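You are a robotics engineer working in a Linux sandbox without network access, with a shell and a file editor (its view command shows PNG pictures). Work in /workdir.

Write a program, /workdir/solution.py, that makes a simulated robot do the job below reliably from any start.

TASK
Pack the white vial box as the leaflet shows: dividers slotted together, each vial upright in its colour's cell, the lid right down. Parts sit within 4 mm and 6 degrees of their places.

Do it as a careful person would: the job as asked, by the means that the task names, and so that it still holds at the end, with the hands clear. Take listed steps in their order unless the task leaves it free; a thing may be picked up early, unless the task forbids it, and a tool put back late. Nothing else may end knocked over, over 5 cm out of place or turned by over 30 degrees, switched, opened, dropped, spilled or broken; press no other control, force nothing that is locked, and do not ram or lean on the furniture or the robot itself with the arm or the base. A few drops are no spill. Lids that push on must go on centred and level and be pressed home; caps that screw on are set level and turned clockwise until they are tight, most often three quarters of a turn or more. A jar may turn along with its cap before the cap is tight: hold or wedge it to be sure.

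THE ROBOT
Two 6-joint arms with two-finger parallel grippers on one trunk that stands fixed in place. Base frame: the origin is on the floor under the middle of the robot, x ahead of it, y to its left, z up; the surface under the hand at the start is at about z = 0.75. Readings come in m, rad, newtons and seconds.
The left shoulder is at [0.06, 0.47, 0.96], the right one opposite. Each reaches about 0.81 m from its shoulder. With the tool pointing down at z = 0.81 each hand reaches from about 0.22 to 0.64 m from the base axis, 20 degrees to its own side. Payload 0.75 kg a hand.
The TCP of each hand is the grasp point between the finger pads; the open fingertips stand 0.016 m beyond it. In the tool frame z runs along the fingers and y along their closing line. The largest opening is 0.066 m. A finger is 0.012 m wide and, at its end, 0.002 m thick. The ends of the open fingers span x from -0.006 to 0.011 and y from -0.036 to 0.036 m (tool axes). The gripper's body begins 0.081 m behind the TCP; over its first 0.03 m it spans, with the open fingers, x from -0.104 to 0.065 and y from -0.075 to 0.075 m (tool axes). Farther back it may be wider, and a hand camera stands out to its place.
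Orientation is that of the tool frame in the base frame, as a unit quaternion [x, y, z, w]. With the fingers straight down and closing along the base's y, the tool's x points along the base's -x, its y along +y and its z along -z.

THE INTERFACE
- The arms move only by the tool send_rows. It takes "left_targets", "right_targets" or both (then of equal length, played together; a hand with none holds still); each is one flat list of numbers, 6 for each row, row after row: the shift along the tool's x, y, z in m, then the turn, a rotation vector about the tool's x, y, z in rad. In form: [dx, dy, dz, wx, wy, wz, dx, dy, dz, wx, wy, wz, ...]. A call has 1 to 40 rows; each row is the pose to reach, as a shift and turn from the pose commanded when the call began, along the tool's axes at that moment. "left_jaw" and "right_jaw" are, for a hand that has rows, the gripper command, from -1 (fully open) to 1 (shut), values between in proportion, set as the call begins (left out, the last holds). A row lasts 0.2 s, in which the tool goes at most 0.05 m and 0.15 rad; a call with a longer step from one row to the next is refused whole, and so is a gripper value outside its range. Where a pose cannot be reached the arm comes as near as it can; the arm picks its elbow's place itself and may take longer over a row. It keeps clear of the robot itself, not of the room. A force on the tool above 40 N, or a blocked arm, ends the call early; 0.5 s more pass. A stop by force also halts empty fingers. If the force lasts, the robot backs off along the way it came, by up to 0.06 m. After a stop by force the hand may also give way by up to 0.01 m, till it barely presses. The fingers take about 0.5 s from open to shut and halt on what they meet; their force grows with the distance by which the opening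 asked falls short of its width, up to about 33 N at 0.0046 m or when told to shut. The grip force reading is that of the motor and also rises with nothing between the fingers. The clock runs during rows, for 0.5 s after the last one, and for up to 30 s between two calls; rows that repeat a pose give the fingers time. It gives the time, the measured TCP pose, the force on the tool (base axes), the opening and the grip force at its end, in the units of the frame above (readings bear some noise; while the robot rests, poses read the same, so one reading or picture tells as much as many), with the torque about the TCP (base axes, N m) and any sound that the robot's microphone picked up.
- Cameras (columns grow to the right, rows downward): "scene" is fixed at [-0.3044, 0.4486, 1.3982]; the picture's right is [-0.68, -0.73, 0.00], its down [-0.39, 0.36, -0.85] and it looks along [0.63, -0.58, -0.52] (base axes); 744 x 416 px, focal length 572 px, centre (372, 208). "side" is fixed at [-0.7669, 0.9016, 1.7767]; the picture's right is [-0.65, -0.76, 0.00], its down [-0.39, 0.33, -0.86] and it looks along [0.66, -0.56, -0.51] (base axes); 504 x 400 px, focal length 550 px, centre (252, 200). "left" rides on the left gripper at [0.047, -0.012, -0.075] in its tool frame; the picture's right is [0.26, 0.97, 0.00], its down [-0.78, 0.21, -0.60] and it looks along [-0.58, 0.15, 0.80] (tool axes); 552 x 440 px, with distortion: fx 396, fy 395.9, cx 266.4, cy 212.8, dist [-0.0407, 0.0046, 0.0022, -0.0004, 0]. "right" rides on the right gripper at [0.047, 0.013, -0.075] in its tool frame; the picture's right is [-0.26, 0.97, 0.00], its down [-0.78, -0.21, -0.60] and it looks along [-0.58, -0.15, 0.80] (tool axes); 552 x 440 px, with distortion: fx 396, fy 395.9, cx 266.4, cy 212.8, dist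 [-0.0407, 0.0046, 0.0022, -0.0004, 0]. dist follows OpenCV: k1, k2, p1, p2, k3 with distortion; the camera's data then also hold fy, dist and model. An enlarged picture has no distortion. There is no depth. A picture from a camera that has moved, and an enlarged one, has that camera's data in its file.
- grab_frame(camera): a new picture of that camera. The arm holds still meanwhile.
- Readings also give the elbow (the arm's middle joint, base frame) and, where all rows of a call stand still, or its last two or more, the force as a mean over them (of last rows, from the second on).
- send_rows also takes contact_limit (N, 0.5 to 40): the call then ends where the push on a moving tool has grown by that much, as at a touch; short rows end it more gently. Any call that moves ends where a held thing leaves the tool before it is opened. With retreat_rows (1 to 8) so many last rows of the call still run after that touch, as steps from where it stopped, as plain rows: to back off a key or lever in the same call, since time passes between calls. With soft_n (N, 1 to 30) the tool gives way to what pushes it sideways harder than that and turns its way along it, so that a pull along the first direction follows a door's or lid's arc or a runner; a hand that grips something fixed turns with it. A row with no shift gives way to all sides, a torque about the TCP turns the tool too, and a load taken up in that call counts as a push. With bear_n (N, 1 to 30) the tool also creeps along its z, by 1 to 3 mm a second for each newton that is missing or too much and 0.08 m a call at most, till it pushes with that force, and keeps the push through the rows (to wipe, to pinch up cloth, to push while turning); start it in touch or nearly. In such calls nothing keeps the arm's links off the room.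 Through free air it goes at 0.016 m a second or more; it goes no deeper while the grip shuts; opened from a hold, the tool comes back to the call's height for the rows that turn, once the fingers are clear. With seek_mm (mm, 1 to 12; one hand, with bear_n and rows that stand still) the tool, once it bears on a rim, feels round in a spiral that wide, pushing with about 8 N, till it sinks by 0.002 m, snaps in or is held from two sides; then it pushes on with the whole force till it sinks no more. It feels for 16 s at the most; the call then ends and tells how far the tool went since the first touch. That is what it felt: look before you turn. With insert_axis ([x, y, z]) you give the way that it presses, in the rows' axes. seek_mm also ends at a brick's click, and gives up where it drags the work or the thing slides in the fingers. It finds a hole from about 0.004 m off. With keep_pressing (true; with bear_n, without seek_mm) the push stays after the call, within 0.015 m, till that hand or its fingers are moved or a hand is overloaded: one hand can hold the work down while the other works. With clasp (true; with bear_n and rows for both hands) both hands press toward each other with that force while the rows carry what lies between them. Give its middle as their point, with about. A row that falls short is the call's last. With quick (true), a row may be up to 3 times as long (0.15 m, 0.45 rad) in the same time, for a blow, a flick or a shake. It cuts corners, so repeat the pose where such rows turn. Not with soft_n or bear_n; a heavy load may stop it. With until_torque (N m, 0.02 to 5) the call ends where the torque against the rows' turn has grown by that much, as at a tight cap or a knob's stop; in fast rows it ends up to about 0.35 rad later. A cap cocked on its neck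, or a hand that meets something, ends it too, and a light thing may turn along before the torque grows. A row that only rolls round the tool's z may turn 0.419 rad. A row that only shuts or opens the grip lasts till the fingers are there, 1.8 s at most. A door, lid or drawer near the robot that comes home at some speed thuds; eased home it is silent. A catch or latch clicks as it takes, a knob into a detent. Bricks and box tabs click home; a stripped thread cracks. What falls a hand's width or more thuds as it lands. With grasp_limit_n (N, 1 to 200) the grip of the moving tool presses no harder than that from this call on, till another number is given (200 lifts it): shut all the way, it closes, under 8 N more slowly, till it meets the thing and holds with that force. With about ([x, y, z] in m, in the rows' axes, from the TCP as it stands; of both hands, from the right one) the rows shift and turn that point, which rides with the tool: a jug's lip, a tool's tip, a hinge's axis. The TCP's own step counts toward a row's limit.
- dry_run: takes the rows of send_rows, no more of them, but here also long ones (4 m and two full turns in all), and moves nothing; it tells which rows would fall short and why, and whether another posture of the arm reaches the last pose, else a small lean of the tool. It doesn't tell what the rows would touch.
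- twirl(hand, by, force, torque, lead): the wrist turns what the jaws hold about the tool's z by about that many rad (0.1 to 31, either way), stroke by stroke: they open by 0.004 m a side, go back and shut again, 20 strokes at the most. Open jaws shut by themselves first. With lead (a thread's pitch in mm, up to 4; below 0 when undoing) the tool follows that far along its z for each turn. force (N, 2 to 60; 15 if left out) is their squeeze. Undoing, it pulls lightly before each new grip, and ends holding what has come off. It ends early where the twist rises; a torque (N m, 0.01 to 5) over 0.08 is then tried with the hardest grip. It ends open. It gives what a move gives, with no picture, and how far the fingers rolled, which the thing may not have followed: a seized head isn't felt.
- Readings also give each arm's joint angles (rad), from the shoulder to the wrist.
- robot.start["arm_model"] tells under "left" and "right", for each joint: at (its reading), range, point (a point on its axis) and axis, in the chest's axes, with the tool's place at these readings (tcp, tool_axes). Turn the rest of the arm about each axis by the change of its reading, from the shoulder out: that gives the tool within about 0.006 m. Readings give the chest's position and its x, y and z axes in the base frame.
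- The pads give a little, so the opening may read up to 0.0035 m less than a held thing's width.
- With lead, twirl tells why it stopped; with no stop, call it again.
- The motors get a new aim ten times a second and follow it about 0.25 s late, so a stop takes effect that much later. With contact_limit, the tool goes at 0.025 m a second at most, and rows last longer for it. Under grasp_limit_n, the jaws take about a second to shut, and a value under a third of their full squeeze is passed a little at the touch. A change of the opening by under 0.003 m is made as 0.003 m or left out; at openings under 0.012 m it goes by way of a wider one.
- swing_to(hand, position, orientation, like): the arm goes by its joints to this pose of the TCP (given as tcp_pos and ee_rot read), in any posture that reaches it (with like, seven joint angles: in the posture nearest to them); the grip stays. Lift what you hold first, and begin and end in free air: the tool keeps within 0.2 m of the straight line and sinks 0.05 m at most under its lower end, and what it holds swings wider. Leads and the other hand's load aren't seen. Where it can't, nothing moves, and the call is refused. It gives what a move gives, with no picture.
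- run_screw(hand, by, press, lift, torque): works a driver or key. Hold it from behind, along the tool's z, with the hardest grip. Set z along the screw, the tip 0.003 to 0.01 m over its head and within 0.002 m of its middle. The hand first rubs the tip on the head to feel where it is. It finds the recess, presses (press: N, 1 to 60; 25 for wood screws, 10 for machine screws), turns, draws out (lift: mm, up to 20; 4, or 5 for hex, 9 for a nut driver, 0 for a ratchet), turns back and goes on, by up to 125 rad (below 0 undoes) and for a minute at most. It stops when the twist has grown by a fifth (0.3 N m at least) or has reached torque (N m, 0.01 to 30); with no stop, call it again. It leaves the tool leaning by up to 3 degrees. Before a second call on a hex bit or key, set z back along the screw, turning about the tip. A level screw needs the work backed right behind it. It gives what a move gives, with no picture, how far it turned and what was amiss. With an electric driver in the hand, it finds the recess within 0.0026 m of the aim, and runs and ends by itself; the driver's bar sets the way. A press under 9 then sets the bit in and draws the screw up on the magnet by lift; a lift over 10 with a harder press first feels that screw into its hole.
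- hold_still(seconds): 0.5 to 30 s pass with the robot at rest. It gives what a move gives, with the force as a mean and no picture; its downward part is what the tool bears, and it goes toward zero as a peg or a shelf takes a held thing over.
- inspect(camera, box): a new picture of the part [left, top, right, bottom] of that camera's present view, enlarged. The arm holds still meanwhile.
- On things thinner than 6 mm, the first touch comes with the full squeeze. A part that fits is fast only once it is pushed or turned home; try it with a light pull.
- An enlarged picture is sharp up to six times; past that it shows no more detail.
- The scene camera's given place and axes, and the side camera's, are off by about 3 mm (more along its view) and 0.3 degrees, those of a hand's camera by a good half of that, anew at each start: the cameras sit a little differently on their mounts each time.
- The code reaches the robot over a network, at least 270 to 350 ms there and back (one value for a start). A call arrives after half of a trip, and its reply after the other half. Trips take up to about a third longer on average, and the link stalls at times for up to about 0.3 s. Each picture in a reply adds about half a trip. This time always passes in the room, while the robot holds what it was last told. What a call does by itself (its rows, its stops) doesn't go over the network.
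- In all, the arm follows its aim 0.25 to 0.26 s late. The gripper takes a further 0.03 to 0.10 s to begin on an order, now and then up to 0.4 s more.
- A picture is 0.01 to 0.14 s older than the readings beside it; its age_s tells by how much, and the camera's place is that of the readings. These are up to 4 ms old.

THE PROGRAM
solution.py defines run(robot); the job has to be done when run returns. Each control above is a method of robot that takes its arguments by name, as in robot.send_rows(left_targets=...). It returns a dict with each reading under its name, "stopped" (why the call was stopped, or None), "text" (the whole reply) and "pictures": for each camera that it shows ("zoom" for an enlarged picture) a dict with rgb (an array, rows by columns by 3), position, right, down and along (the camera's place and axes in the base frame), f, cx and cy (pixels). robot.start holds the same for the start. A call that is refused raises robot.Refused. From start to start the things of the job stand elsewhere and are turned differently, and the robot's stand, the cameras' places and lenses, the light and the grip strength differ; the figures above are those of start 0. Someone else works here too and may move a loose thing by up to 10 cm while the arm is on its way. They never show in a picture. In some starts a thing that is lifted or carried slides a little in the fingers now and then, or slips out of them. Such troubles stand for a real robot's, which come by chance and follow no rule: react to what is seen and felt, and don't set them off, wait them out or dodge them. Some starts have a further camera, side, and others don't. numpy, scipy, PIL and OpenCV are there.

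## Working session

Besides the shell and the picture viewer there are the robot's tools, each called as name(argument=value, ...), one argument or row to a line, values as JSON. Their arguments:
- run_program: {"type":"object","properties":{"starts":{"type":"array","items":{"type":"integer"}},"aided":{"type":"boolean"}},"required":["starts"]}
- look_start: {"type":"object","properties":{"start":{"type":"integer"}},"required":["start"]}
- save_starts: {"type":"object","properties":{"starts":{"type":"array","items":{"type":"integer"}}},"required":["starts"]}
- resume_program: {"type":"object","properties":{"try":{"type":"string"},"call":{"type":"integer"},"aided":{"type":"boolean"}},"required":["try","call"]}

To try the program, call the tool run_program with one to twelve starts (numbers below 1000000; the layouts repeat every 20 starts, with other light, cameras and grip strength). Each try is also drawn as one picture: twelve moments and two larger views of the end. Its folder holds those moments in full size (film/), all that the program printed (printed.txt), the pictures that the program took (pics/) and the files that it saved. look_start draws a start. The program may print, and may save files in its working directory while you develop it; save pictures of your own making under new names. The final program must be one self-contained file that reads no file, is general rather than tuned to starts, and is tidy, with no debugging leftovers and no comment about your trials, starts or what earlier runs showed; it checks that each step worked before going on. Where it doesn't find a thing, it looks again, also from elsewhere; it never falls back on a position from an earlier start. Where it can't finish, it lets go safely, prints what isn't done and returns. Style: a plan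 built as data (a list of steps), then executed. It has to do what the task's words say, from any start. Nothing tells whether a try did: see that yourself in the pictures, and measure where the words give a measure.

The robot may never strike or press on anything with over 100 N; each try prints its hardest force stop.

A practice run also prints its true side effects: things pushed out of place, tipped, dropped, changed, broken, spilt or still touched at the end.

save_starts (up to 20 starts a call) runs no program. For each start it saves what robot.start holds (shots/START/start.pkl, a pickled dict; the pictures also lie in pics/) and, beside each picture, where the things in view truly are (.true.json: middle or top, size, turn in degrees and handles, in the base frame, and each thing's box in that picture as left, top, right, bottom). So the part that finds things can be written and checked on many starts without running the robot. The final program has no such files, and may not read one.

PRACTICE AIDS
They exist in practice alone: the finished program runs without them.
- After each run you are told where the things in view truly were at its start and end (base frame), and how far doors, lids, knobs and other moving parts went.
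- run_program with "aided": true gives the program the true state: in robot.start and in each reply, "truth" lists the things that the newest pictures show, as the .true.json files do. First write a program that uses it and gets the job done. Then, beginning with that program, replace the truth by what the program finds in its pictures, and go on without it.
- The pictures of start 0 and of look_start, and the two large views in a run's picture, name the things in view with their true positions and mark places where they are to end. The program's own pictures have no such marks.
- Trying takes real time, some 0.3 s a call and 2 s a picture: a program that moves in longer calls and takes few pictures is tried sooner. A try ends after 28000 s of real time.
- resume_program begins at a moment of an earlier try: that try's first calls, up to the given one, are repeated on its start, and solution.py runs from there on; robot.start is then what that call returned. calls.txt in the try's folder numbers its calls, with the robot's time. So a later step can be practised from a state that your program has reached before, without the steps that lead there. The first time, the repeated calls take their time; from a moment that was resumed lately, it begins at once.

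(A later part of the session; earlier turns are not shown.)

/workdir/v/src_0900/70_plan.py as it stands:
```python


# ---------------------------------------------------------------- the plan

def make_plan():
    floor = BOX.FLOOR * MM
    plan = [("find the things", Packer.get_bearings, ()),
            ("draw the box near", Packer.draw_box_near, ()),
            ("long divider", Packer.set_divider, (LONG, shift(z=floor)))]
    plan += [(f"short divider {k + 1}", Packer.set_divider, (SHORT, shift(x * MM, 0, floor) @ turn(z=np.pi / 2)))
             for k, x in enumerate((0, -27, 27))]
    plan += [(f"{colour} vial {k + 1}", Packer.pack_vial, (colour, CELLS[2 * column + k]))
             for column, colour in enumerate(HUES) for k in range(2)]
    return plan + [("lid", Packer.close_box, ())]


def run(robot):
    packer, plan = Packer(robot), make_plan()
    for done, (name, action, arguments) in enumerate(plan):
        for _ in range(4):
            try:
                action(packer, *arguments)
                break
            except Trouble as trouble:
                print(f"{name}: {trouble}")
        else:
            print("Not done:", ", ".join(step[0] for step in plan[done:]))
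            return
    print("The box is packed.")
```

```bash
cd /workdir && wc -l src/* && cat src/60_handling.py
```

```text
   90 src/10_geometry.py
  228 src/20_shapes.py
  222 src/30_vision.py
  167 src/35_finding.py
  264 src/40_arm.py
   61 src/45_calibration.py
  243 src/50_bench.py
  271 src/60_handling.py
  216 src/65_steps.py
   45 src/70_plan.py
 1807 total


# ---------------------------------------------------------------- taking things and putting them down

NO_TURN, HALF_TURNS, DIAGONALS, ANY_TURNS = ([turn(z=yaw * DEG) for yaw in yaws]
                                             for yaws in ((0,), (0, 180), range(45, 360, 90), range(0, 360, 20)))
TIPS, PADS = np.array([(Hand.PAD, 0, Hand.TIP), (Hand.PAD, 0, 10)]) * MM
HELD_FLAT, HELD_ROUND = spread((1, 0.25), 1, (0.5, 3), 0.4), spread((1.5, 0.6), 1.5, (0.7, 3), 0)


def pinch(x, z, tilt=0):
    """The tool's pose on a thing with the fingertips at x and z (mm), leaning about the closing line (degrees)."""
    return shift(x * MM, 0, z * MM) @ turn(y=tilt * DEG) @ DOWN @ shift(*-TIPS)


@dataclasses.dataclass
class Grip:
    """How a kind of thing is held. Lengths are in mm."""

    tools: list          # the tool's poses on it, the best one first
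    turns: list          # turns about its axis that leave it the same
    depth: float         # how far the fingers reach down its sides
    width: float
    opening: float
    within: float        # how well the open fingers have to be centred
    force: float
    play: np.ndarray     # how far it may shift and turn between the pads


TILTS = (0, 12, -12, 24, -24)
GRIPS = {LONG: Grip([pinch(-40.5, 39)], HALF_TURNS, 11, 2.1, 14, 1.5, 200, HELD_FLAT),
         SHORT: Grip([pinch(-13.5, 39)], HALF_TURNS, 11, 2.1, 14, 1.5, 200, HELD_FLAT),
         VIAL: Grip([pinch(0, 68.5, tilt) for tilt in TILTS], ANY_TURNS, 9.5, 20.5, 36, 1.2, 200, HELD_ROUND),
         LYING: Grip([way @ pinch(0, 5, tilt) for tilt in TILTS for way in HALF_TURNS], NO_TURN,
                     17, 22.4, 40, 2, 200, HELD_FLAT),
         LID: Grip([pinch(0, 35, tilt) for tilt in TILTS], HALF_TURNS, 16, 61.8, 66, 0.7, 15, HELD_FLAT),
         BOX: Grip([way @ pinch(x, 41, tilt) for tilt in TILTS for x in (0, 30, -30) for way in HALF_TURNS], NO_TURN,
                   15, 56.2, 66, 1.5, 10, HELD_FLAT)}
ASLANT = turn(z=np.pi) @ pinch(-3, 7.5, -45)    # on a lying vial, from its cap's end


def overhead(place):
    """The pose straight above a thing's place at which it passes over the others."""
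    return shift(z=OVERHEAD - place[2, 3]) @ place


def holds(arm, body):
    return -4 < arm.gap / MM - GRIPS[body.shape].width < 2.5


class Handler(Bench):

    # looking closely

    def picture(self, arm, bodies):
        """A picture of what the hand leaves free of the bodies."""
        eye = (arm.place @ arm.mount)[:3, 3]
        points = np.concatenate([body.outline(eye) for body in bodies])
        return arm.look(points[~hidden(points, eye, arm.hand, 2 * MM)], 20)

    def fit_load(self, view):
        for body in self.on(view.arm.hand):
            fit([view], {body: pivoted(GRIPS[body.shape].play, apply(inv(body.place), PADS))}, tries=100)

    def observe(self, arm, body, doubts, seen=()):
        """Fits a thing and the hand's load to a close picture; if need be, to a wide one and a close one again."""
        before = {other: other.place for other in doubts}
        for close in (True, False, True):
            view = self.picture(arm, [body, *self.on(arm.hand)]) if close else arm.look()
            self.fit_load(view)
            fit([view], {other: doubt * (1 if close or other.parent else 2.5) for other, doubt in doubts.items()},
                seen, self.around(body))
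            if close and evidence(body) > 0.33 and (body.shape not in (BOX, LID) or weakest(body) > 0.3):
                return
            while before:
                other, other.place = before.popitem()
        self.miss(body)

    def sight_box(self, arm):
        self.box.place = levelled(self.box.place)
        doubts = {card: spread(0.3, 0.4, 0.5, 2 if card.shape is SHORT else 0.2)
                  for card in self.dividers if card.parent is self.box}
        self.observe(arm, self.box, {self.box: spread(2.5, 1, 0.3, 2), **doubts})

    def sight_vial(self, arm, vial):
        view = arm.look(vial.corners(), 45)
        top = apply(vial.world(), UP * VIAL.HEIGHT * MM)
        found = [point for colour, point in caps(view, top[2])
                 if colour == vial.colour and np.linalg.norm(point - top) < 15 * MM]
        if not found:
            self.miss(vial)
        vial.place = vial.place @ shift(*(found[0] - top) @ vial.world()[:3, :3])
        fit([view], {vial: spread(1.5, 1, 0.7)}, hiding=self.around(vial))

    def sight(self, arm, body):
        """Finds the exact place of a thing under the hand."""
        if body is self.box:
            self.sight_box(arm)
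        elif body.shape is VIAL:
            self.sight_vial(arm, body)
        elif body.parent is self.holder:
            self.holder.place = levelled(self.holder.place)
            doubts = {self.holder: spread(3, 1, 0.3, 1.5), body: spread((2, 0.3), 0.2, (1, 0.2), 0.4)}
            self.observe(arm, body, doubts, self.on(self.holder))
        else:
            self.observe(arm, body, {body: LYING_DOUBT if body.shape is LYING else spread(3, 2, 2, 2)})

    def clearness(self, arm, goal):
        """How much of the box's edges, in the direction that has the fewest, the camera would see from a pose."""
        eye, hand = (goal @ arm.mount)[:3, 3], Body(arm.hand.shape if self.load(arm) else hand_shape(arm.OPEN), goal)
        points, along, _ = BOX.outline(apply(inv(self.box.place), eye))
        points = apply(self.box.place, points)
        free = (np.abs(arm.pixels(points, goal) - arm.size / 2) < arm.size / 2 - 8).all(1)
        for body in (hand, *(Body(load.shape, load.place, hand) for load in self.on(arm.hand)), *self.on(self.box)):
            free[free] = ~hidden(points[free], eye, body, 1.5 * MM)
        free[free] = ~hidden(points[free], eye, self.box, -0.1 * MM)
        return (np.abs(along[free, :2]) > 1e-4).sum(0).min()

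    # choosing how

    def easiest(self, arm, body, place=None, turns=None, tools=None):
        """The least effort with which an arm holds a thing at a place and above it; the turn and tool pose for that."""
        grip, place = GRIPS[body.shape], body.world() if place is None else place
        turns, tools = turns or grip.turns, tools or ([inv(body.place)] if body.parent is arm.hand else grip.tools)
        hand = hand_shape(grip.opening * MM)
        others = np.concatenate([other.outline() for other in self.things()
                                 if body not in chain(other) and not self.carrier(other)])
        others = others[np.linalg.norm(others - place[:3, 3], axis=1) < 0.25]
        best = np.inf, turns[0], tools[0]
        for tool in tools:
            aside = np.linalg.norm(apply(tool, TIPS)[:2] - apply(tools[0], TIPS)[:2])
            cost = 1.8 * np.sqrt(lean(inv(tools[0]) @ tool)) + 5 * aside
            for way in turns if cost < best[0] else ():
                goal = place @ way @ tool
                room = hand.distance(apply(inv(goal), others)) / MM
                cramp = (TRUNK - apply(goal, hand.vertices)[:, ::2]).min(1).max() / MM
                effort = cost + 0.12 * (max(6 - room, 0) + max(cramp, 0)) if room > -2.5 else np.inf
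                if effort < best[0]:
                    effort += arm.effort(overhead(place @ way) @ tool, goal)
                    best = min(best, (effort, way, tool), key=lambda option: option[0])
        return best

    def work_area(self):
        """The least and greatest x between the trunk or the bench's front edge and the clutter at its back."""
        return max(0.205, self.stand.place[0, 3] - 0.195), self.stand.place[0, 3] + 0.1

    def free_points(self, least):
        """The points of the table that have that much room about them, and how much each has."""
        points, (near, far) = grid_points(shift(0.34, 0, TABLE), 12 * MM, 85).reshape(-1, 3), self.work_area()
        points = points[(points[:, 0] > near + least / 2) & (points[:, 0] < far - least / 2)]
        room = np.min([clearance(points, body) for body in self.things() if not self.carrier(body)], axis=0)
        return points[room > least], room[room > least]

    # moving things

    def descend(self, arm, goals, point):
        """Glides through the goals; tells how far it stays above the last, or above one where it is held up."""
        for goal in goals:
            short = -arm.glide(goal, point)[2]
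            if short > 3.5 * MM and not arm.held_up(goal, point):
                short = -arm.glide(goal, point)[2]
            if short > 3.5 * MM:
                break
        return short + goal[2, 3] - goals[-1][2, 3]

    def hover(self, arm, body, tools=None):
        """Brings the open hand over a thing and looks at it; tells the tool's pose for taking it."""
        effort, way, tool = self.easiest(arm, body, tools=tools)
        if effort == np.inf:
            raise Trouble(f"the {arm.side} hand cannot get at {body}")
        body.place = body.place @ way
        goal = body.world() @ tool
        self.travel(arm, goal @ shift(z=(OVERHEAD - apply(goal, TIPS)[2]) / goal[2, 2]), arm.OPEN)
        self.sight(arm, body)
        return tool

    def grasp(self, arm, body, tools=None):
        grip, tool = GRIPS[body.shape], self.hover(arm, body, tools)
        above, halfway, goal = (body.world() @ shift(z=height * MM) @ tool
                                for height in (grip.depth + 3, grip.depth / 2, 0))
        arm.settle(above, TIPS, grip.within * MM, gap=grip.opening * MM)
        if self.descend(arm, [halfway, goal], TIPS) > 3.5 * MM:
            raise Trouble(f"the fingers came down on {body} or on something beside it")
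        arm.grip(0, grip.force)
        if not holds(arm, body):
            raise Trouble(f"the fingers missed {body}")
        offset = to_step(inv(body.world()) @ arm.place @ inv(tool)) * (1, 0, 1, 0, 1, 0)
        body.home = body.parent, body.place
        body.parent, body.place = arm.hand, inv(from_step(offset) @ tool)

    def pick(self, arm, body, tools=None):
        self.grasp(arm, body, tools)
        arm.move(shift(z=25 * MM) @ arm.place, pace=0.006)
        self.rise(arm)
        self.check_hold(arm)

    def check_hold(self, arm):
        if not holds(arm, self.load(arm)):
            raise Trouble(f"{self.load(arm)} has slipped out of the fingers")

    def bring(self, arm, seat, turns, offsets):
        """Carries the load over its seat in the box and looks at both; tells that seat, turned the easiest way."""
        body, options = self.load(arm), []
        for way in turns:
            effort = self.easiest(arm, body, self.box.place @ seat, [way])[0]
            for offset in offsets if effort < np.inf else ():
                goal = overhead(self.box.place @ offset @ seat @ way) @ inv(body.place)
                if arm.effort(goal) < effort + 1:
                    options.append((effort + 15 / (self.clearness(arm, goal) + 5), way, goal))
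        if not options:
            raise Trouble("the box is out of reach")
        _, way, goal = min(options, key=lambda option: option[0])
        self.travel(arm, goal)
        self.check_hold(arm)
        self.sight_box(arm)
        return seat @ way

    def put(self, arm, place, parent=None):
        """Carries the load to a place outside the box, lowers it until it stands and lets go."""
        body = self.load(arm)
        self.travel(arm, overhead(place) @ inv(body.place))
        self.check_hold(arm)
        self.fit_load(self.picture(arm, [body]))
        goal, foot = place @ inv(body.place), body.place[:3, 3]
        arm.settle(shift(z=22 * MM) @ goal, foot, (0.8 if parent else 2.5) * MM)
        if self.descend(arm, [shift(z=height * MM) @ goal for height in (12, 4, -1)], foot) > 5 * MM:
            raise Trouble(f"{body} came down on something")
        self.release(arm, parent)
        if parent is None:
            body.place = levelled(body.place, place[2, 3])

    def release(self, arm, parent=None):
        body = self.load(arm)
        self.check_hold(arm)
        body.attach(parent)
        arm.grip(min((GRIPS[body.shape].width + 11) * MM, arm.OPEN))
        arm.move(shift(z=(GRIPS[body.shape].depth + 12) * MM) @ arm.place, pace=0.006)
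        self.rise(arm)

    def put_back(self, arm):
        parent, place = self.load(arm).home
        self.put(arm, place if parent is None else parent.world() @ place, parent)

    def put_within_reach(self, arm):
        """Stands the load on the bare table, where the right hand can take it from above."""
        body, (points, room) = self.load(arm), self.free_points(GRIPS[self.load(arm).shape].width * MM + 4 * MM)
        own, right = (np.linalg.norm((points - one.shoulder)[:, :2], axis=1) for one in (arm, self.right))
        cost = (np.maximum(0.05 - room, 0) + np.maximum(own - 0.52, 0) + 2 * np.maximum(right - 0.52, 0)
                + 0.05 * np.linalg.norm(points - (0.28, -0.05, TABLE), axis=1))

        def spots():
            for k in np.argsort(cost)[:400:4]:
                effort, way, _ = self.easiest(arm, body, shift(*points[k]), ANY_TURNS)
                yield -effort - 20 * (cost[k] - cost.min()), shift(*points[k]) @ way
        spot = best_of(spots(), -np.inf, -1.2)
        if spot is None:
            raise Trouble(f"there is no free place for {body}")
        self.put(arm, spot)

    def free_hands(self):
        """Brings the hands up, and notes what they have lost."""
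        for arm in self.arms:
            body = self.load(arm)
            if body and not holds(arm, body):
                body.attach(None)
                self.astray.append(body)
                if body in self.dividers:
                    body.parent, body.place = body.home
            if not self.load(arm) and arm.gap < arm.OPEN - 3 * MM:
                arm.grip(min(arm.gap + 8 * MM, arm.OPEN))
            self.rise(arm)
```

```bash
cd /workdir && cat src/65_steps.py src/70_plan.py
```

```text
# ---------------------------------------------------------------- the steps of the job

CELLS = np.array([(27 * column - 40.5, y, BOX.FLOOR) for column in range(4) for y in (13.5, -13.5)]) * MM
EASY_REACH = 0.535     # from the shoulder; within it the hand can be steered finely at any height over the box


class Packer(Handler):

    def recover(self):
        self.free_hands()
        self.find_astray()
        if self.vials:
            self.draw_box_near()

    # the box

    def way_for_box(self):
        """The shortest free shift along the table that brings all the cells within the right arm's easy reach."""
        def stretch(way):
            return np.linalg.norm((apply(box.world(), CELLS) + way - self.right.shoulder)[:, :2], axis=1).max()

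        box = self.box
        if stretch(0) < EASY_REACH:
            return np.zeros(3)
        rim = box.outline()[::4]
        others = [body for body in self.on(None) if body is not box]
        least = [min(clearance(rim, body).min() - 2 * MM, 18 * MM) for body in others]
        ways = [np.array([x, y, 0]) / 100 for x in range(-22, 6) for y in range(-22, 6)]
        ways.sort(key=lambda way: np.linalg.norm(way) + 10 * max(stretch(way) - EASY_REACH + 12 * MM, 0))
        return next(way for way in ways if way[0] >= min(self.work_area()[0] + 0.01 - rim[:, 0].min(), 0) and all(
            clearance(rim + way * np.linspace(0, 1, 12)[:, None, None], body).min() >= room
            for body, room in zip(others, least)))

    def draw_box_near(self):
        box, arm = self.box, self.carrier(self.box)
        if arm is None:
            if np.linalg.norm(self.way_for_box()) < 12 * MM:
                return
            arm = self.right
            if self.load(arm):
                self.put_back(arm)
            self.grasp(arm, box)
        place = shift(*self.way_for_box()) @ levelled(box.world())
        arm.move(*(shift(z=5 * MM) @ goal @ inv(box.place) for goal in (levelled(box.world()), place)), pace=0.008)
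        arm.move(shift(z=-2 * MM) @ place @ inv(box.place), pace=0.002)
        self.release(arm)
        self.sight_box(arm)

    def occupant(self, shape, seat):
        return next((body for body in self.on(self.box) if body.shape is shape
                     and np.linalg.norm((body.place - seat)[:2, 3]) < 8 * MM), None)

    def over(self, body):
        """A pose from which the right hand's camera sees the box and a thing in it."""
        goals = [shift(*body.middle()[:2], OVERHEAD + 0.04) @ way @ DOWN @ shift(0.01) for way in ANY_TURNS]
        return min(goals, key=lambda goal: self.right.effort(goal) + 15 / (self.clearness(self.right, goal) + 5))

    def check_seat(self, body, seat):
        """A thing that is not in its seat counts as loose again."""
        if np.linalg.norm((body.place - seat)[:3, 3]) > 3.5 * MM or lean(body.place) > 5 * DEG:
            body.attach(None)
            raise Trouble(f"{body} is not right in its place")
        body.place = seat @ turn(z=heading(inv(seat) @ body.place))

    # the dividers

    def set_divider(self, shape, seat):
        arm, card = self.right, self.occupant(shape, seat)
        if card is None:
            if not self.load(arm):
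                self.pick(arm, min((card for card in self.dividers if card.shape is shape and card.parent is not self.box),
                                   key=lambda card: (card.parent is self.holder, self.easiest(arm, card)[0])))
            card, turned = self.load(arm), self.bring(arm, seat, HALF_TURNS, NO_TURN)
            self.enter(arm, card, turned)
            self.release(arm, self.box)
            card.place = turned
        self.travel(arm, self.over(card), arm.OPEN)
        self.observe(arm, card, {self.box: spread(2.5, 1, 0.3, 2), card: spread(0.7, 2, 1.5, 1.5)}, self.on(self.box))
        self.check_seat(card, seat)

    def enter(self, arm, card, seat):
        """Dips one corner into the box, slides it to the wall, levels the card and lowers it."""
        half, held, frame = card.shape.half, inv(card.place), self.box.place @ seat
        inward = frame[:3, 0] @ unit((arm.shoulder - frame[:3, 3]) * (1, 1, 0))
        end, slope, rim = np.copysign(1, inward), 0.5 - 0.15 * abs(inward), (BOX.TOP - BOX.FLOOR) * MM
        corner, foot = apply(card.place, (end * half, 0, 0)), card.place[:3, 3]

        def dipped(depth):
            return (frame @ shift(end * (half - 1.8 * MM + slope * depth), 0, rim - depth)
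                    @ turn(y=end * 4 * MM / half) @ shift(-end * half) @ held)

        arm.settle(dipped(-3 * MM), corner, 1 * MM, end * frame[:3, 0])
        if self.descend(arm, [dipped(11 * MM)], corner) > 3.5 * MM:
            raise Trouble("the divider came down on the rim")
        pushed = apply(inv(frame), card.world()[:3, 3])[0]
        self.box.place = shift(*frame[:3, 0] * pushed) @ self.box.place
        arm.move(self.box.place @ seat @ shift(z=42 * MM) @ held, pace=0.003)
        fit([self.picture(arm, [self.box])], {self.box: spread(2, 0.3, 0.1, 2)}, self.on(self.box), [card])
        stages = [self.box.place @ seat @ shift(z=height * MM) @ held for height in (33, 27, 19, 10, 1)]
        arm.move(stages[0], pace=0.003)
        short = self.descend(arm, stages[1:], foot)
        if short > 2.5 * MM:
            raise Trouble(f"the divider sticks {short / MM:.0f} mm above its place")

    # the vials

    def pack_vial(self, colour, seat):
        arm, vial = self.right, self.occupant(VIAL, seat)
        if vial is None:
            vial = self.fetch_vial(colour)
            offsets = [shift(x * MM, y * MM) for x, y in ((0, 0), (15, 15), (15, -15), (-15, 15), (-15, -15))]
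            turned = self.bring(arm, seat, DIAGONALS, offsets)
            goal, foot = self.box.place @ turned @ inv(vial.place), vial.place[:3, 3]
            arm.settle(shift(z=80 * MM) @ goal, foot)
            short = self.descend(arm, [shift(z=height * MM) @ goal for height in (68, 57, 44, 30, 15, 2)], foot)
            if short > 3.5 * MM:
                raise Trouble(f"the vial sticks {short / MM:.0f} mm above its place")
            self.release(arm, self.box)
            vial.place = turned
        self.travel(arm, self.over(vial), arm.OPEN)
        self.sight_box(arm)
        self.sight_vial(arm, vial)
        self.check_seat(vial, seat)

    def fetch_vial(self, colour):
        """Gets a vial upright into the right hand, if need be by way of the table and the left hand."""
        for _ in range(6):
            vial = self.load(self.right) or self.load(self.left) or self.take_vial(colour)
            arm = self.carrier(vial)
            if vial.shape is LYING:
                self.turn_upright(arm, vial)
            if arm is self.right and lean(vial.place @ DOWN) < 9 * DEG:
                return vial
            self.put_within_reach(arm)
        raise Trouble(f"the right hand cannot get an upright hold on a {colour} vial")

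    def take_vial(self, colour):
        options = [(self.easiest(arm, vial)[0] + 0.9 * (arm is self.left), arm, vial)
                   for arm in self.arms for vial in self.on(None) if vial.colour == colour]
        if not options:
            raise Trouble(f"there is no {colour} vial left")
        effort, arm, vial = min(options, key=lambda option: option[0])
        if effort == np.inf:
            self.miss(vial)
        self.pick(arm, vial)
        return vial

    def turn_upright(self, arm, vial):
        """Lays a lying vial down with its cap toward the shoulder and takes it aslant, so that a roll stands it up."""
        def spots():
            points = self.free_points(0.06)[0]
            for point in sorted(points[::5], key=lambda point: np.linalg.norm(point - vial.middle())):
                facing = shift(*point) @ turn(z=np.arctan2(*(arm.shoulder - point)[1::-1]))
                for spot in (facing @ turn(z=yaw * DEG) for yaw in (20, -20)):
                    yield -sum(self.easiest(arm, vial, spot, tools=tools)[0] for tools in (None, [ASLANT])), spot

        if lean(vial.place @ DOWN) < 35 * DEG:
            spot = best_of(spots(), -np.inf, -0.9)
            if spot is None:
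                raise Trouble("there is no room to stand the vial up")
            self.put(arm, spot)
            self.pick(arm, vial, [ASLANT])
        vial.shape, vial.place = VIAL, vial.place @ LYING.foot
        arm.move(shift(z=0.06) @ arm.place)

    # the lid

    def close_box(self, seat):
        arm = self.right
        if not self.occupant(LID, seat):
            self.fetch_lid(arm)
            offsets = [shift(*way[:2, 0] * aside * MM) for way in ANY_TURNS for aside in (80, 105, 130)]
            turned = self.bring(arm, seat, HALF_TURNS, offsets)
            goal, foot = self.box.place @ turned @ inv(self.lid.place), self.lid.place[:3, 3]
            arm.move(shift(z=75 * MM) @ goal)
            arm.settle(shift(z=50 * MM) @ goal, foot)
            short = self.descend(arm, [shift(z=height * MM) @ goal for height in (38, 27, 15, 7, 1)], foot)
            if short > 17 * MM:
                raise Trouble(f"the lid sticks {short / MM:.0f} mm above its place")
            self.release(arm, self.box)
        self.press_lid(arm, seat)
        for view in self.circle(arm, self.box, 3, []):
            fit([view], {self.box: spread(2.5, 1, 0.3, 2), self.lid: spread(0.7, 3, 1.5, 0.7)})
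            if evidence(self.lid) > 0.4:
                return self.check_seat(self.lid, seat)
        self.miss(self.lid)

    def fetch_lid(self, arm):
        """Gets the lid into the hand; if that can only take it leaning, by way of a nearer place."""
        for _ in range(2):
            if not self.load(arm):
                self.pick(arm, self.lid)
            if self.easiest(arm, self.lid, self.box.place @ shift(z=BOX.SHOULDER * MM))[0] < np.inf:
                return
            self.put_within_reach(arm)
        raise Trouble("the lid cannot be brought to the box")

    def press_lid(self, arm, seat):
        """Presses the middle of the lid with the shut fingers, and feels how high it stays."""
        turned = seat @ turn(z=heading(inv(seat) @ self.lid.place))
        goal = self.box.place @ turned @ self.easiest(arm, self.lid, tools=[pinch(0, LID.TOP)])[1] @ pinch(0, LID.TOP)
        high = max(self.lid.place[2, 3] - seat[2, 3], 0)
        self.travel(arm, shift(z=high + 30 * MM) @ goal, 0)
        arm.move(shift(z=high + 8 * MM) @ goal, pace=0.006)
        stages = [shift(z=height) @ goal for height in np.arange(-8 * MM, high + 3 * MM, 7 * MM)[::-1]]
        self.lid.place = shift(z=max(self.descend(arm, stages, TIPS) - 8 * MM, 0)) @ turned
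        arm.move(shift(z=20 * MM) @ arm.place, pace=0.01)

    def clear_away(self):
        """Puts down what the hands hold, and takes them out of the way."""
        for arm in self.arms:
            if self.load(arm):
                self.put_within_reach(arm)
            self.withdraw(arm)


# ---------------------------------------------------------------- the plan

ATTEMPTS = 8


def make_plan():
    """Each step is a name, the packer's method for it and that method's arguments."""
    plan = [(f"find the {name}", Packer.search, (find,)) for name, find in (
        ("box", Packer.calibrate_right), ("vial stand", Packer.calibrate_left), ("dividers", Packer.find_holder),
        ("lid", Packer.find_lid), ("vials", Packer.find_vials))]
    plan += [("draw the box near", Packer.draw_box_near, ()),
             ("long divider", Packer.set_divider, (LONG, shift(z=BOX.FLOOR * MM)))]
    plan += [(f"short divider {k + 1}", Packer.set_divider, (SHORT, shift(x * MM, 0, BOX.FLOOR * MM) @ turn(z=np.pi / 2)))
             for k, x in enumerate((0, -27, 27))]
    plan += [(f"{colour} vial {k + 1}", Packer.pack_vial, (colour, shift(*CELLS[2 * column + k])))
             for column, colour in enumerate(HUES) for k in range(2)]
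    return plan + [("lid", Packer.close_box, (shift(z=BOX.SHOULDER * MM),)), ("hands clear", Packer.clear_away, ())]


def carry_out(packer, name, action, arguments):
    """Tries a step until it has worked, putting things in order after each failure."""
    for attempt in range(ATTEMPTS):
        for arm in packer.arms:
            arm.whim = 0.3 * max(attempt - 1, 0)
        try:
            if attempt:
                packer.recover()
            action(packer, *arguments)
            return True
        except Trouble as trouble:
            print(f"{name}: {trouble}")
    return False


def run(robot):
    packer, plan = Packer(robot), make_plan()
    for done, step in enumerate(plan):
        if not carry_out(packer, *step):
            packer.astray.clear()
            carry_out(packer, *plan[-1])
            print("Not done:", ", ".join(name for name, _, _ in plan[done:]))
            return
    print("The box is packed.")
```

```bash
cd /workdir && cat src/40_arm.py src/45_calibration.py
```

```text
# ---------------------------------------------------------------- the arms

class Trouble(Exception):
    """A step did not go as it should."""


def about(axis, angle):
    cross = np.array([[0, -axis[2], axis[1]], [axis[2], 0, -axis[0]], [-axis[1], axis[0], 0]])
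    return np.eye(3) + np.sin(angle) * cross + (1 - np.cos(angle)) * cross @ cross


def camera_pose(picture):
    return pose(picture["position"], square_up(np.array([picture[k] for k in ("right", "down", "along")]).T))


class Arm:
    """One arm. Poses are true ones; what is read and what is commanded stay inside this class."""

    MOTORS = [0, 1, 3, 4, 5, 6]
    SAG = np.array([0, 0.043, 0.033, 0, 0, 0])                     # rad for each m of lever
    FRICTION = np.array([0.005, 0.012, 0.0065, 0.002, 0.002, 0.004])  # rad that a joint trails its aim
    STRAIGHT, OPEN = 0.195, 0.066

    def __init__(self, robot, side):
        self.robot, self.side = robot, side
        model, chest = robot.start["arm_model"][side], np.array(robot.start["chest position"])
        self.rest, points, axes, self.limits = (np.array(model[key], float)[self.MOTORS]
                                                for key in ("at", "point", "axis", "range"))
        self.points, self.axes = points + chest, unit(axes)
        self.tool = pose(model["tcp"] + chest, square_up(np.array(model["tool_axes"]).T))
        self.shoulder = self.points[1]
        self.offset, self.joints, self.way, self.synced = np.zeros(6), self.rest, np.zeros(6), False
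        self.whim, self.dice = 0, np.random.default_rng(0)    # chance in the choice between ways of working
        self.hand = Body(None, np.eye(4))
        self.take(robot.start)
        self.aim = self.read.copy()
        self.picture = robot.start["pictures"][side]
        self.size = np.array(self.picture["rgb"].shape[1::-1])
        self.mount = self.plain_mount = self.find_mount(inv(self.read) @ camera_pose(self.picture))

    # kinematics

    def forward(self, joints):
        """The tool's pose at these joint angles, and how it moves with each of them."""
        axes, origin, lines, pivots = np.eye(3), np.zeros(3), [], []
        for axis, point, angle in zip(self.axes, self.points, joints - self.rest):
            lines.append(axes @ axis)
            pivots.append(axes @ point + origin)
            axes = axes @ about(axis, angle)
            origin = pivots[-1] - axes @ point
        tool = pose(origin, axes) @ self.tool
        return tool, np.c_[np.cross(lines, tool[:3, 3] - pivots), lines].T

    def refine(self, goal, joints):
        for _ in range(25):
            tool, jacobian = self.forward(joints)
            miss = np.r_[goal[:3, 3] - tool[:3, 3], tool[:3, :3] @ to_step(inv(tool) @ goal)[3:]]
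            if np.abs(miss).max() < 1e-6:
                return joints
            step = np.linalg.solve(jacobian.T @ jacobian + 1e-8 * np.eye(6), jacobian.T @ miss)
            joints = joints + step * min(1, 0.4 / np.abs(step).max())
        return None

    def solve(self, goal, bend=0.3):
        """Joint angles for a pose, with the elbow up and bent by that much at least, or None."""
        wrist, home = goal[:3, 3] - 0.2 * goal[:3, 2] - self.shoulder, self.points[4] - self.shoulder
        if np.linalg.norm(wrist) > 0.606:
            return None
        seed = np.array([self.rest[0], 0.3, 1.4, 0, 1.4, 0])
        seed[0] += self.axes[0, 2] * wrap(np.arctan2(wrist[1], wrist[0]) - np.arctan2(home[1], home[0]))
        seed[5] = heading(inv(self.forward(seed)[0]) @ goal)
        joints = self.refine(goal, seed)
        if joints is None:
            return None
        joints[5] = wrap(joints[5])
        inside = (joints > self.limits[:, 0] + 0.15).all() and (joints < self.limits[:, 1] - 0.15).all()
        return joints if inside and joints[2] > self.STRAIGHT + bend and joints[4] > 0.3 else None

    def command(self, joints, way):
        """The pose to ask for so that the joints, coming that way, get to these angles."""
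        sag = -self.SAG * self.forward(joints)[1][2]
        return self.forward(joints - self.offset - sag + self.FRICTION * way)[0]

    # readings

    def take(self, reply):
        side = self.side
        self.gap, self.push = reply[side + "_finger_gap"], reply[side + "_ft_force"][2]
        self.hand.shape = hand_shape(round(self.gap, 4))
        self.locate(pose(reply[side + "_tcp_pos"], Rotation.from_quat(reply[side + "_ee_rot"]).as_matrix()),
                    np.array(reply[side + "_joint angles"])[self.MOTORS])

    def locate(self, read, near):
        joints = self.refine(read, near)
        self.read, self.joints = read, near if joints is None else joints
        self.hand.place = self.forward(self.joints + self.offset)[0]

    @property
    def place(self):
        return self.hand.place

    def find_mount(self, given):
        """The camera's place on the hand, by where the fingers show in its picture."""
        picture = self.picture
        lens = np.array([[picture["f"], 0, picture["cx"] - 0.5], [0, picture["fy"], picture["cy"] - 0.5], [0, 0, 1]])
        square = lens.copy()
        square[1, 1] = square[0, 0]
        rgb = cv2.undistort(np.asarray(picture["rgb"]), lens, np.array(picture["dist"]), None, square)
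        view = View({**picture, "rgb": rgb}, Body(None, np.eye(4)), given)
        fingers = Body(self.hand.shape, np.eye(4))
        fit([view], {fingers: spread(2, 2.5, 0.15, 0.15)}, tries=100)
        return inv(fingers.place) @ given

    def vantages(self, target):
        """Postures, well above the bench, from which the camera sees a point aslant between the fingers."""
        postures, eye = [], self.mount[:3, 3]
        slants = ((-25, 20), (-25, 32), (-12, 20), (-12, 40), (0, 30), (0, 44), (12, 44))
        for yaw, (pitch, angle), distance in itertools.product(range(0, 360, 30), slants, (0.26, 0.32, 0.38)):
            sight = eye + distance * unit((-np.tan(angle * DEG), -eye[1] / 0.09, 1))
            goal = shift(*target) @ turn(z=yaw * DEG) @ turn(y=pitch * DEG) @ DOWN @ shift(*-sight)
            if goal[2, 3] > CRUISE and 0.24 < goal[0, 3] < target[0] + 0.04:
                postures.append(self.solve(goal))
        return [joints for joints in postures if joints is not None]

    def pixels(self, points, place):
        """Where points show in the camera's whole picture, with the hand at a place."""
        local = apply(inv(place @ self.mount), points)
        return self.picture["f"] * local[:, :2] / np.maximum(local[:, 2:], 0.02) + (self.picture["cx"], self.picture["cy"])

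    def look(self, points=None, margin=12):
        """A picture from the hand's camera once the arm has come to rest, enlarged to the given points."""
        box = np.r_[0, 0, self.size]
        if points is not None and len(points):
            pixels = np.clip(self.pixels(points, self.place), 0, box[2:])
            middle = (pixels.min(0) + pixels.max(0)) / 2
            half = box[2:] / 2 * np.clip(((np.ptp(pixels, axis=0) + 2 * margin) / box[2:]).max(), 1 / 5, 1)
            middle = np.clip(middle, half, box[2:] - half)
            box = np.r_[middle - half, middle + half]
        self.take(self.robot.hold_still(seconds=0.7))
        picture = self.robot.inspect(camera=self.side, box=[round(float(x)) for x in box])["pictures"]["zoom"]
        view = View(picture, Body(self.hand.shape, self.place), self.mount)
        view.arm, view.joints = self, self.joints
        return view

    def rebase(self, view):
        """Brings the camera's place in an earlier view up to date with the calibration."""
        view.hand.place, view.mount = self.forward(view.joints + self.offset)[0], self.mount
        return view

    # moves

    def ask(self, control, **arguments):
        try:
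            return control(**arguments)
        except self.robot.Refused as refusal:
            raise Trouble(f"the {self.side} arm refuses a move: {refusal}") from None

    def send(self, aims, gap=None, **options):
        """Plays commanded poses, one for each row."""
        if gap is not None:
            options[self.side + "_jaw"] = float(np.clip(1 - 2 * gap / self.OPEN, -1, 1))
        for first in range(0, len(aims), 22):
            rows = [to_step(inv(self.aim) @ aim) for aim in aims[first:first + 22]]
            reply = self.ask(self.robot.send_rows, **{self.side + "_targets": np.ravel(rows).tolist()}, **options)
            self.aim = aims[first:first + 22][-1]
            self.heed(reply)

    def heed(self, reply):
        """Takes the readings. After a move that ended early the commanded pose is only roughly known."""
        self.take(reply)
        if reply["stopped"] or "out of reach" in reply["text"]:
            self.aim = self.read if reply["stopped"] else self.command(self.joints + self.offset, self.way)
            self.synced = False
            raise Trouble(f"the {self.side} arm was stopped: {reply['stopped'] or 'out of reach'}")

    def swing(self, joints):
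        """Goes by the joints through free air, which also makes the commanded pose known again."""
        aim = self.command(joints, 0)
        reply = self.ask(self.robot.swing_to, hand=self.side, position=aim[:3, 3].tolist(),
                         orientation=Rotation.from_matrix(aim[:3, :3]).as_quat().tolist(),
                         like=np.insert(joints - self.offset, 2, 0).tolist())
        self.aim, self.way, self.synced = aim, np.zeros(6), True
        self.heed(reply)

    def effort(self, *goals):
        """How awkward it is to work at these poses; infinite where one is out of reach."""
        postures = [self.solve(goal, 0.45) for goal in goals]
        if any(joints is None for joints in postures):
            return np.inf
        ahead = max(apply(goal, hand_shape(self.OPEN).vertices)[:, 0].max() for goal in goals)
        bend, roll = min(joints[2] for joints in postures) - self.STRAIGHT, postures[0][5]
        return (self.whim * self.dice.random() + 0.15 * abs(roll - self.joints[5]) + 2 * max(abs(roll) - 2.4, 0)
                + 6 * max(0.8 - bend, 0) + 25 * max(ahead - 0.55, 0))

    def move(self, *goals, pace=0.035, gap=None):
        """Straight lines through the goals, with each joint's aim led by what its friction takes."""
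        start, joints, aims = self.place, self.joints + self.offset, []
        stuck = joints
        for goal in goals:
            end = self.solve(goal, 0.1)
            if end is None:
                raise Trouble(f"the {self.side} arm does not reach {goal[:3, 3].round(3)}")
            turning = max(np.abs(end - joints).max(), np.linalg.norm(to_step(inv(start) @ goal)[3:]))
            count = int(np.ceil(max(np.linalg.norm((goal - start)[:3, 3]) / pace, turning / min(0.12, 4 * pace), 1)))
            for part in np.arange(1, count + 1) / count:
                between = joints + (end - joints) * part
                exact = self.refine(pose(start[:3, 3] + (goal - start)[:3, 3] * part,
                                         self.forward(between)[0][:3, :3]), between)
                between = between if exact is None else exact
                moves = np.abs(between - stuck) > 0.001
                self.way, stuck = np.where(moves, np.sign(between - stuck), self.way), np.where(moves, between, stuck)
                aims.append(self.command(between, self.way))
            start, joints = goal, end
        self.send(self.spaced(aims), gap)

    def spaced(self, aims):
        """The same poses, with rows put in where a step is too long."""
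        rows = [self.aim]
        for aim in aims:
            last, step = rows[-1], to_step(inv(rows[-1]) @ aim)
            count = int(max(np.linalg.norm(step[:3]) / 0.047, np.linalg.norm(step[3:]) / 0.14)) + 1
            rows += [last @ from_step(step * k / count) for k in range(1, count + 1)]
        return rows[1:]

    def glide(self, goal, point, slack=None):
        """Shifts the aim by what a point of the tool lacks, and tells what it then still lacks.

        The orientation is left alone, which keeps the wrist from wandering. Slack is let out at the end."""
        way = apply(goal, point) - apply(self.place, point)
        count = int(np.linalg.norm(way) / (4 * MM)) + 1
        aims = [shift(*(way * k / count)) @ self.aim for k in range(1, count + 1)]
        self.send(aims if slack is None else aims + [aims[-1], shift(*slack) @ aims[-1]])
        return apply(goal, point) - apply(self.place, point)

    def held_up(self, goal, point):
        """Whether something under the tool, and not just the joints' friction, keeps it above a pose."""
        return (apply(self.place, point) - apply(goal, point))[2] > 3 * MM and self.push > 5.5

    def settle(self, goal, point, within=0.8 * MM, onward=(0, 0, 0), gap=None):
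        """Comes down on a pose with the waist, shoulder and elbow all turning, till a point of the tool is right.

        The waist comes from the side that suits the onward way, and is eased so that it does not creep on."""
        tool, jacobian = self.forward(self.refine(goal, self.joints))
        waist, shoulder, elbow = unit(jacobian[:3, :3].T + np.cross(jacobian[3:, :3].T, -0.2 * tool[:3, 2]))
        waist = waist * np.copysign(1, waist @ onward)
        way = (shoulder + elbow) / -(shoulder + elbow)[2] + 0.4 * waist
        far, near, close = (shift(*(-back * MM * way)) @ goal for back in (26, 14, 7))
        slack = None if waist @ onward > 0.2 else -2 * MM * waist
        for attempt in range(5):
            self.move(far, near, pace=0.012, gap=gap)
            for last, stage in ((near, close), (close, goal)):
                if self.held_up(last, point):
                    raise Trouble(f"the {self.side} hand meets something on its way down")
                miss = self.glide(stage, point, slack if stage is goal else None)
            askew = np.linalg.norm(to_step(inv(self.place) @ goal)[3:])
            if max(np.linalg.norm(miss[:2]), askew / 20) < within * (1 + 0.3 * attempt):
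                return
        raise Trouble(f"the {self.side} hand does not come to rest at its place")

    def grip(self, gap, force=200):
        """Opens or shuts the fingers where the hand stands."""
        self.send([self.aim] * 2, gap, grasp_limit_n=force)


class Calibration:
    """Works out the arms' joint offsets from views of level things that stay where they are."""

    DOUBT = np.array([15, 8, 8, 45, 20, 25, 4, 4, 4]) / 1000    # rad: six joints, then the camera's turn

    def __init__(self, arms):
        self.arms, self.sightings = list(arms), {}
        self.found = np.zeros((len(self.arms), 9))

    def add(self, view, landmark):
        """Takes up a view in which the landmark may lie some centimetres from where it is expected."""
        guesses = matches(landmark.shape, view, spread(4, 10, 3, 3), 2, landmark.place)
        if guesses and self.sight(view, landmark, max(guesses, key=evidence).place):
            self.solve()

    def sight(self, view, landmark, guess):
        body = Body(landmark.shape, guess)
        fit([view], {body: spread(2, 3, 1, 1)}, tries=32)
        if body.hits.sum() > 0.5 * body.samples.sum() > 25:
            root = np.linalg.inv(np.linalg.cholesky(body.variance + spread(0.2, 0.2, 0.05, 0.05) ** 2))
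            self.sightings[view] = landmark, inv(view.world()) @ body.place, root
        return view in self.sightings

    def polish(self):
        """Fits each view again from where the landmark now should be, and drops those that disagree."""
        for view, (landmark, _, _) in list(self.sightings.items()):
            self.sight(view, landmark, landmark.place)
        while self.sightings and max((misses := self.solve()).values()) > 2.5:
            del self.sightings[max(misses, key=misses.get)]

    def turn_round(self, landmark):
        """Gives a landmark that looks the same from both ends the opposite heading."""
        landmark.place = landmark.place @ turn(z=np.pi)
        for view, (mark, seen, root) in self.sightings.items():
            if mark is landmark:
                self.sightings[view] = mark, seen @ turn(z=np.pi), root * (-1, -1, 1, -1, -1, 1)

    def count(self, arm, landmark):
        return sum(view.arm is arm and sighting[0] is landmark for view, sighting in self.sightings.items())

    def solve(self):
        """Updates the arms and the landmarks, and tells how badly each view still fits."""
        landmarks = list(dict.fromkeys(sighting[0] for sighting in self.sightings.values()))

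        def misses(guess):
            self.found = guess[:self.found.size].reshape(self.found.shape)
            for arm, found in zip(self.arms, self.found * self.DOUBT):
                arm.offset, arm.mount = found[:6], turn(*found[6:]) @ arm.plain_mount
            for landmark, (x, y, yaw) in zip(landmarks, guess[self.found.size:].reshape(-1, 3)):
                landmark.place = shift(x, y, TABLE) @ turn(z=yaw)
            return np.concatenate([self.found.ravel()] + [
                root @ to_step(inv(view.arm.rebase(view).world() @ seen) @ landmark.place)
                for view, (landmark, seen, root) in self.sightings.items()])

        first = np.r_[self.found.ravel(), np.ravel([(*mark.place[:2, 3], heading(mark.place)) for mark in landmarks])]
        left = misses(least_squares(misses, first, x_scale="jac", max_nfev=15).x)[self.found.size:]
        for arm in self.arms:
            arm.locate(arm.read, arm.joints)
        return dict(zip(self.sightings, np.sqrt((left.reshape(-1, 6) ** 2).mean(1))))
```

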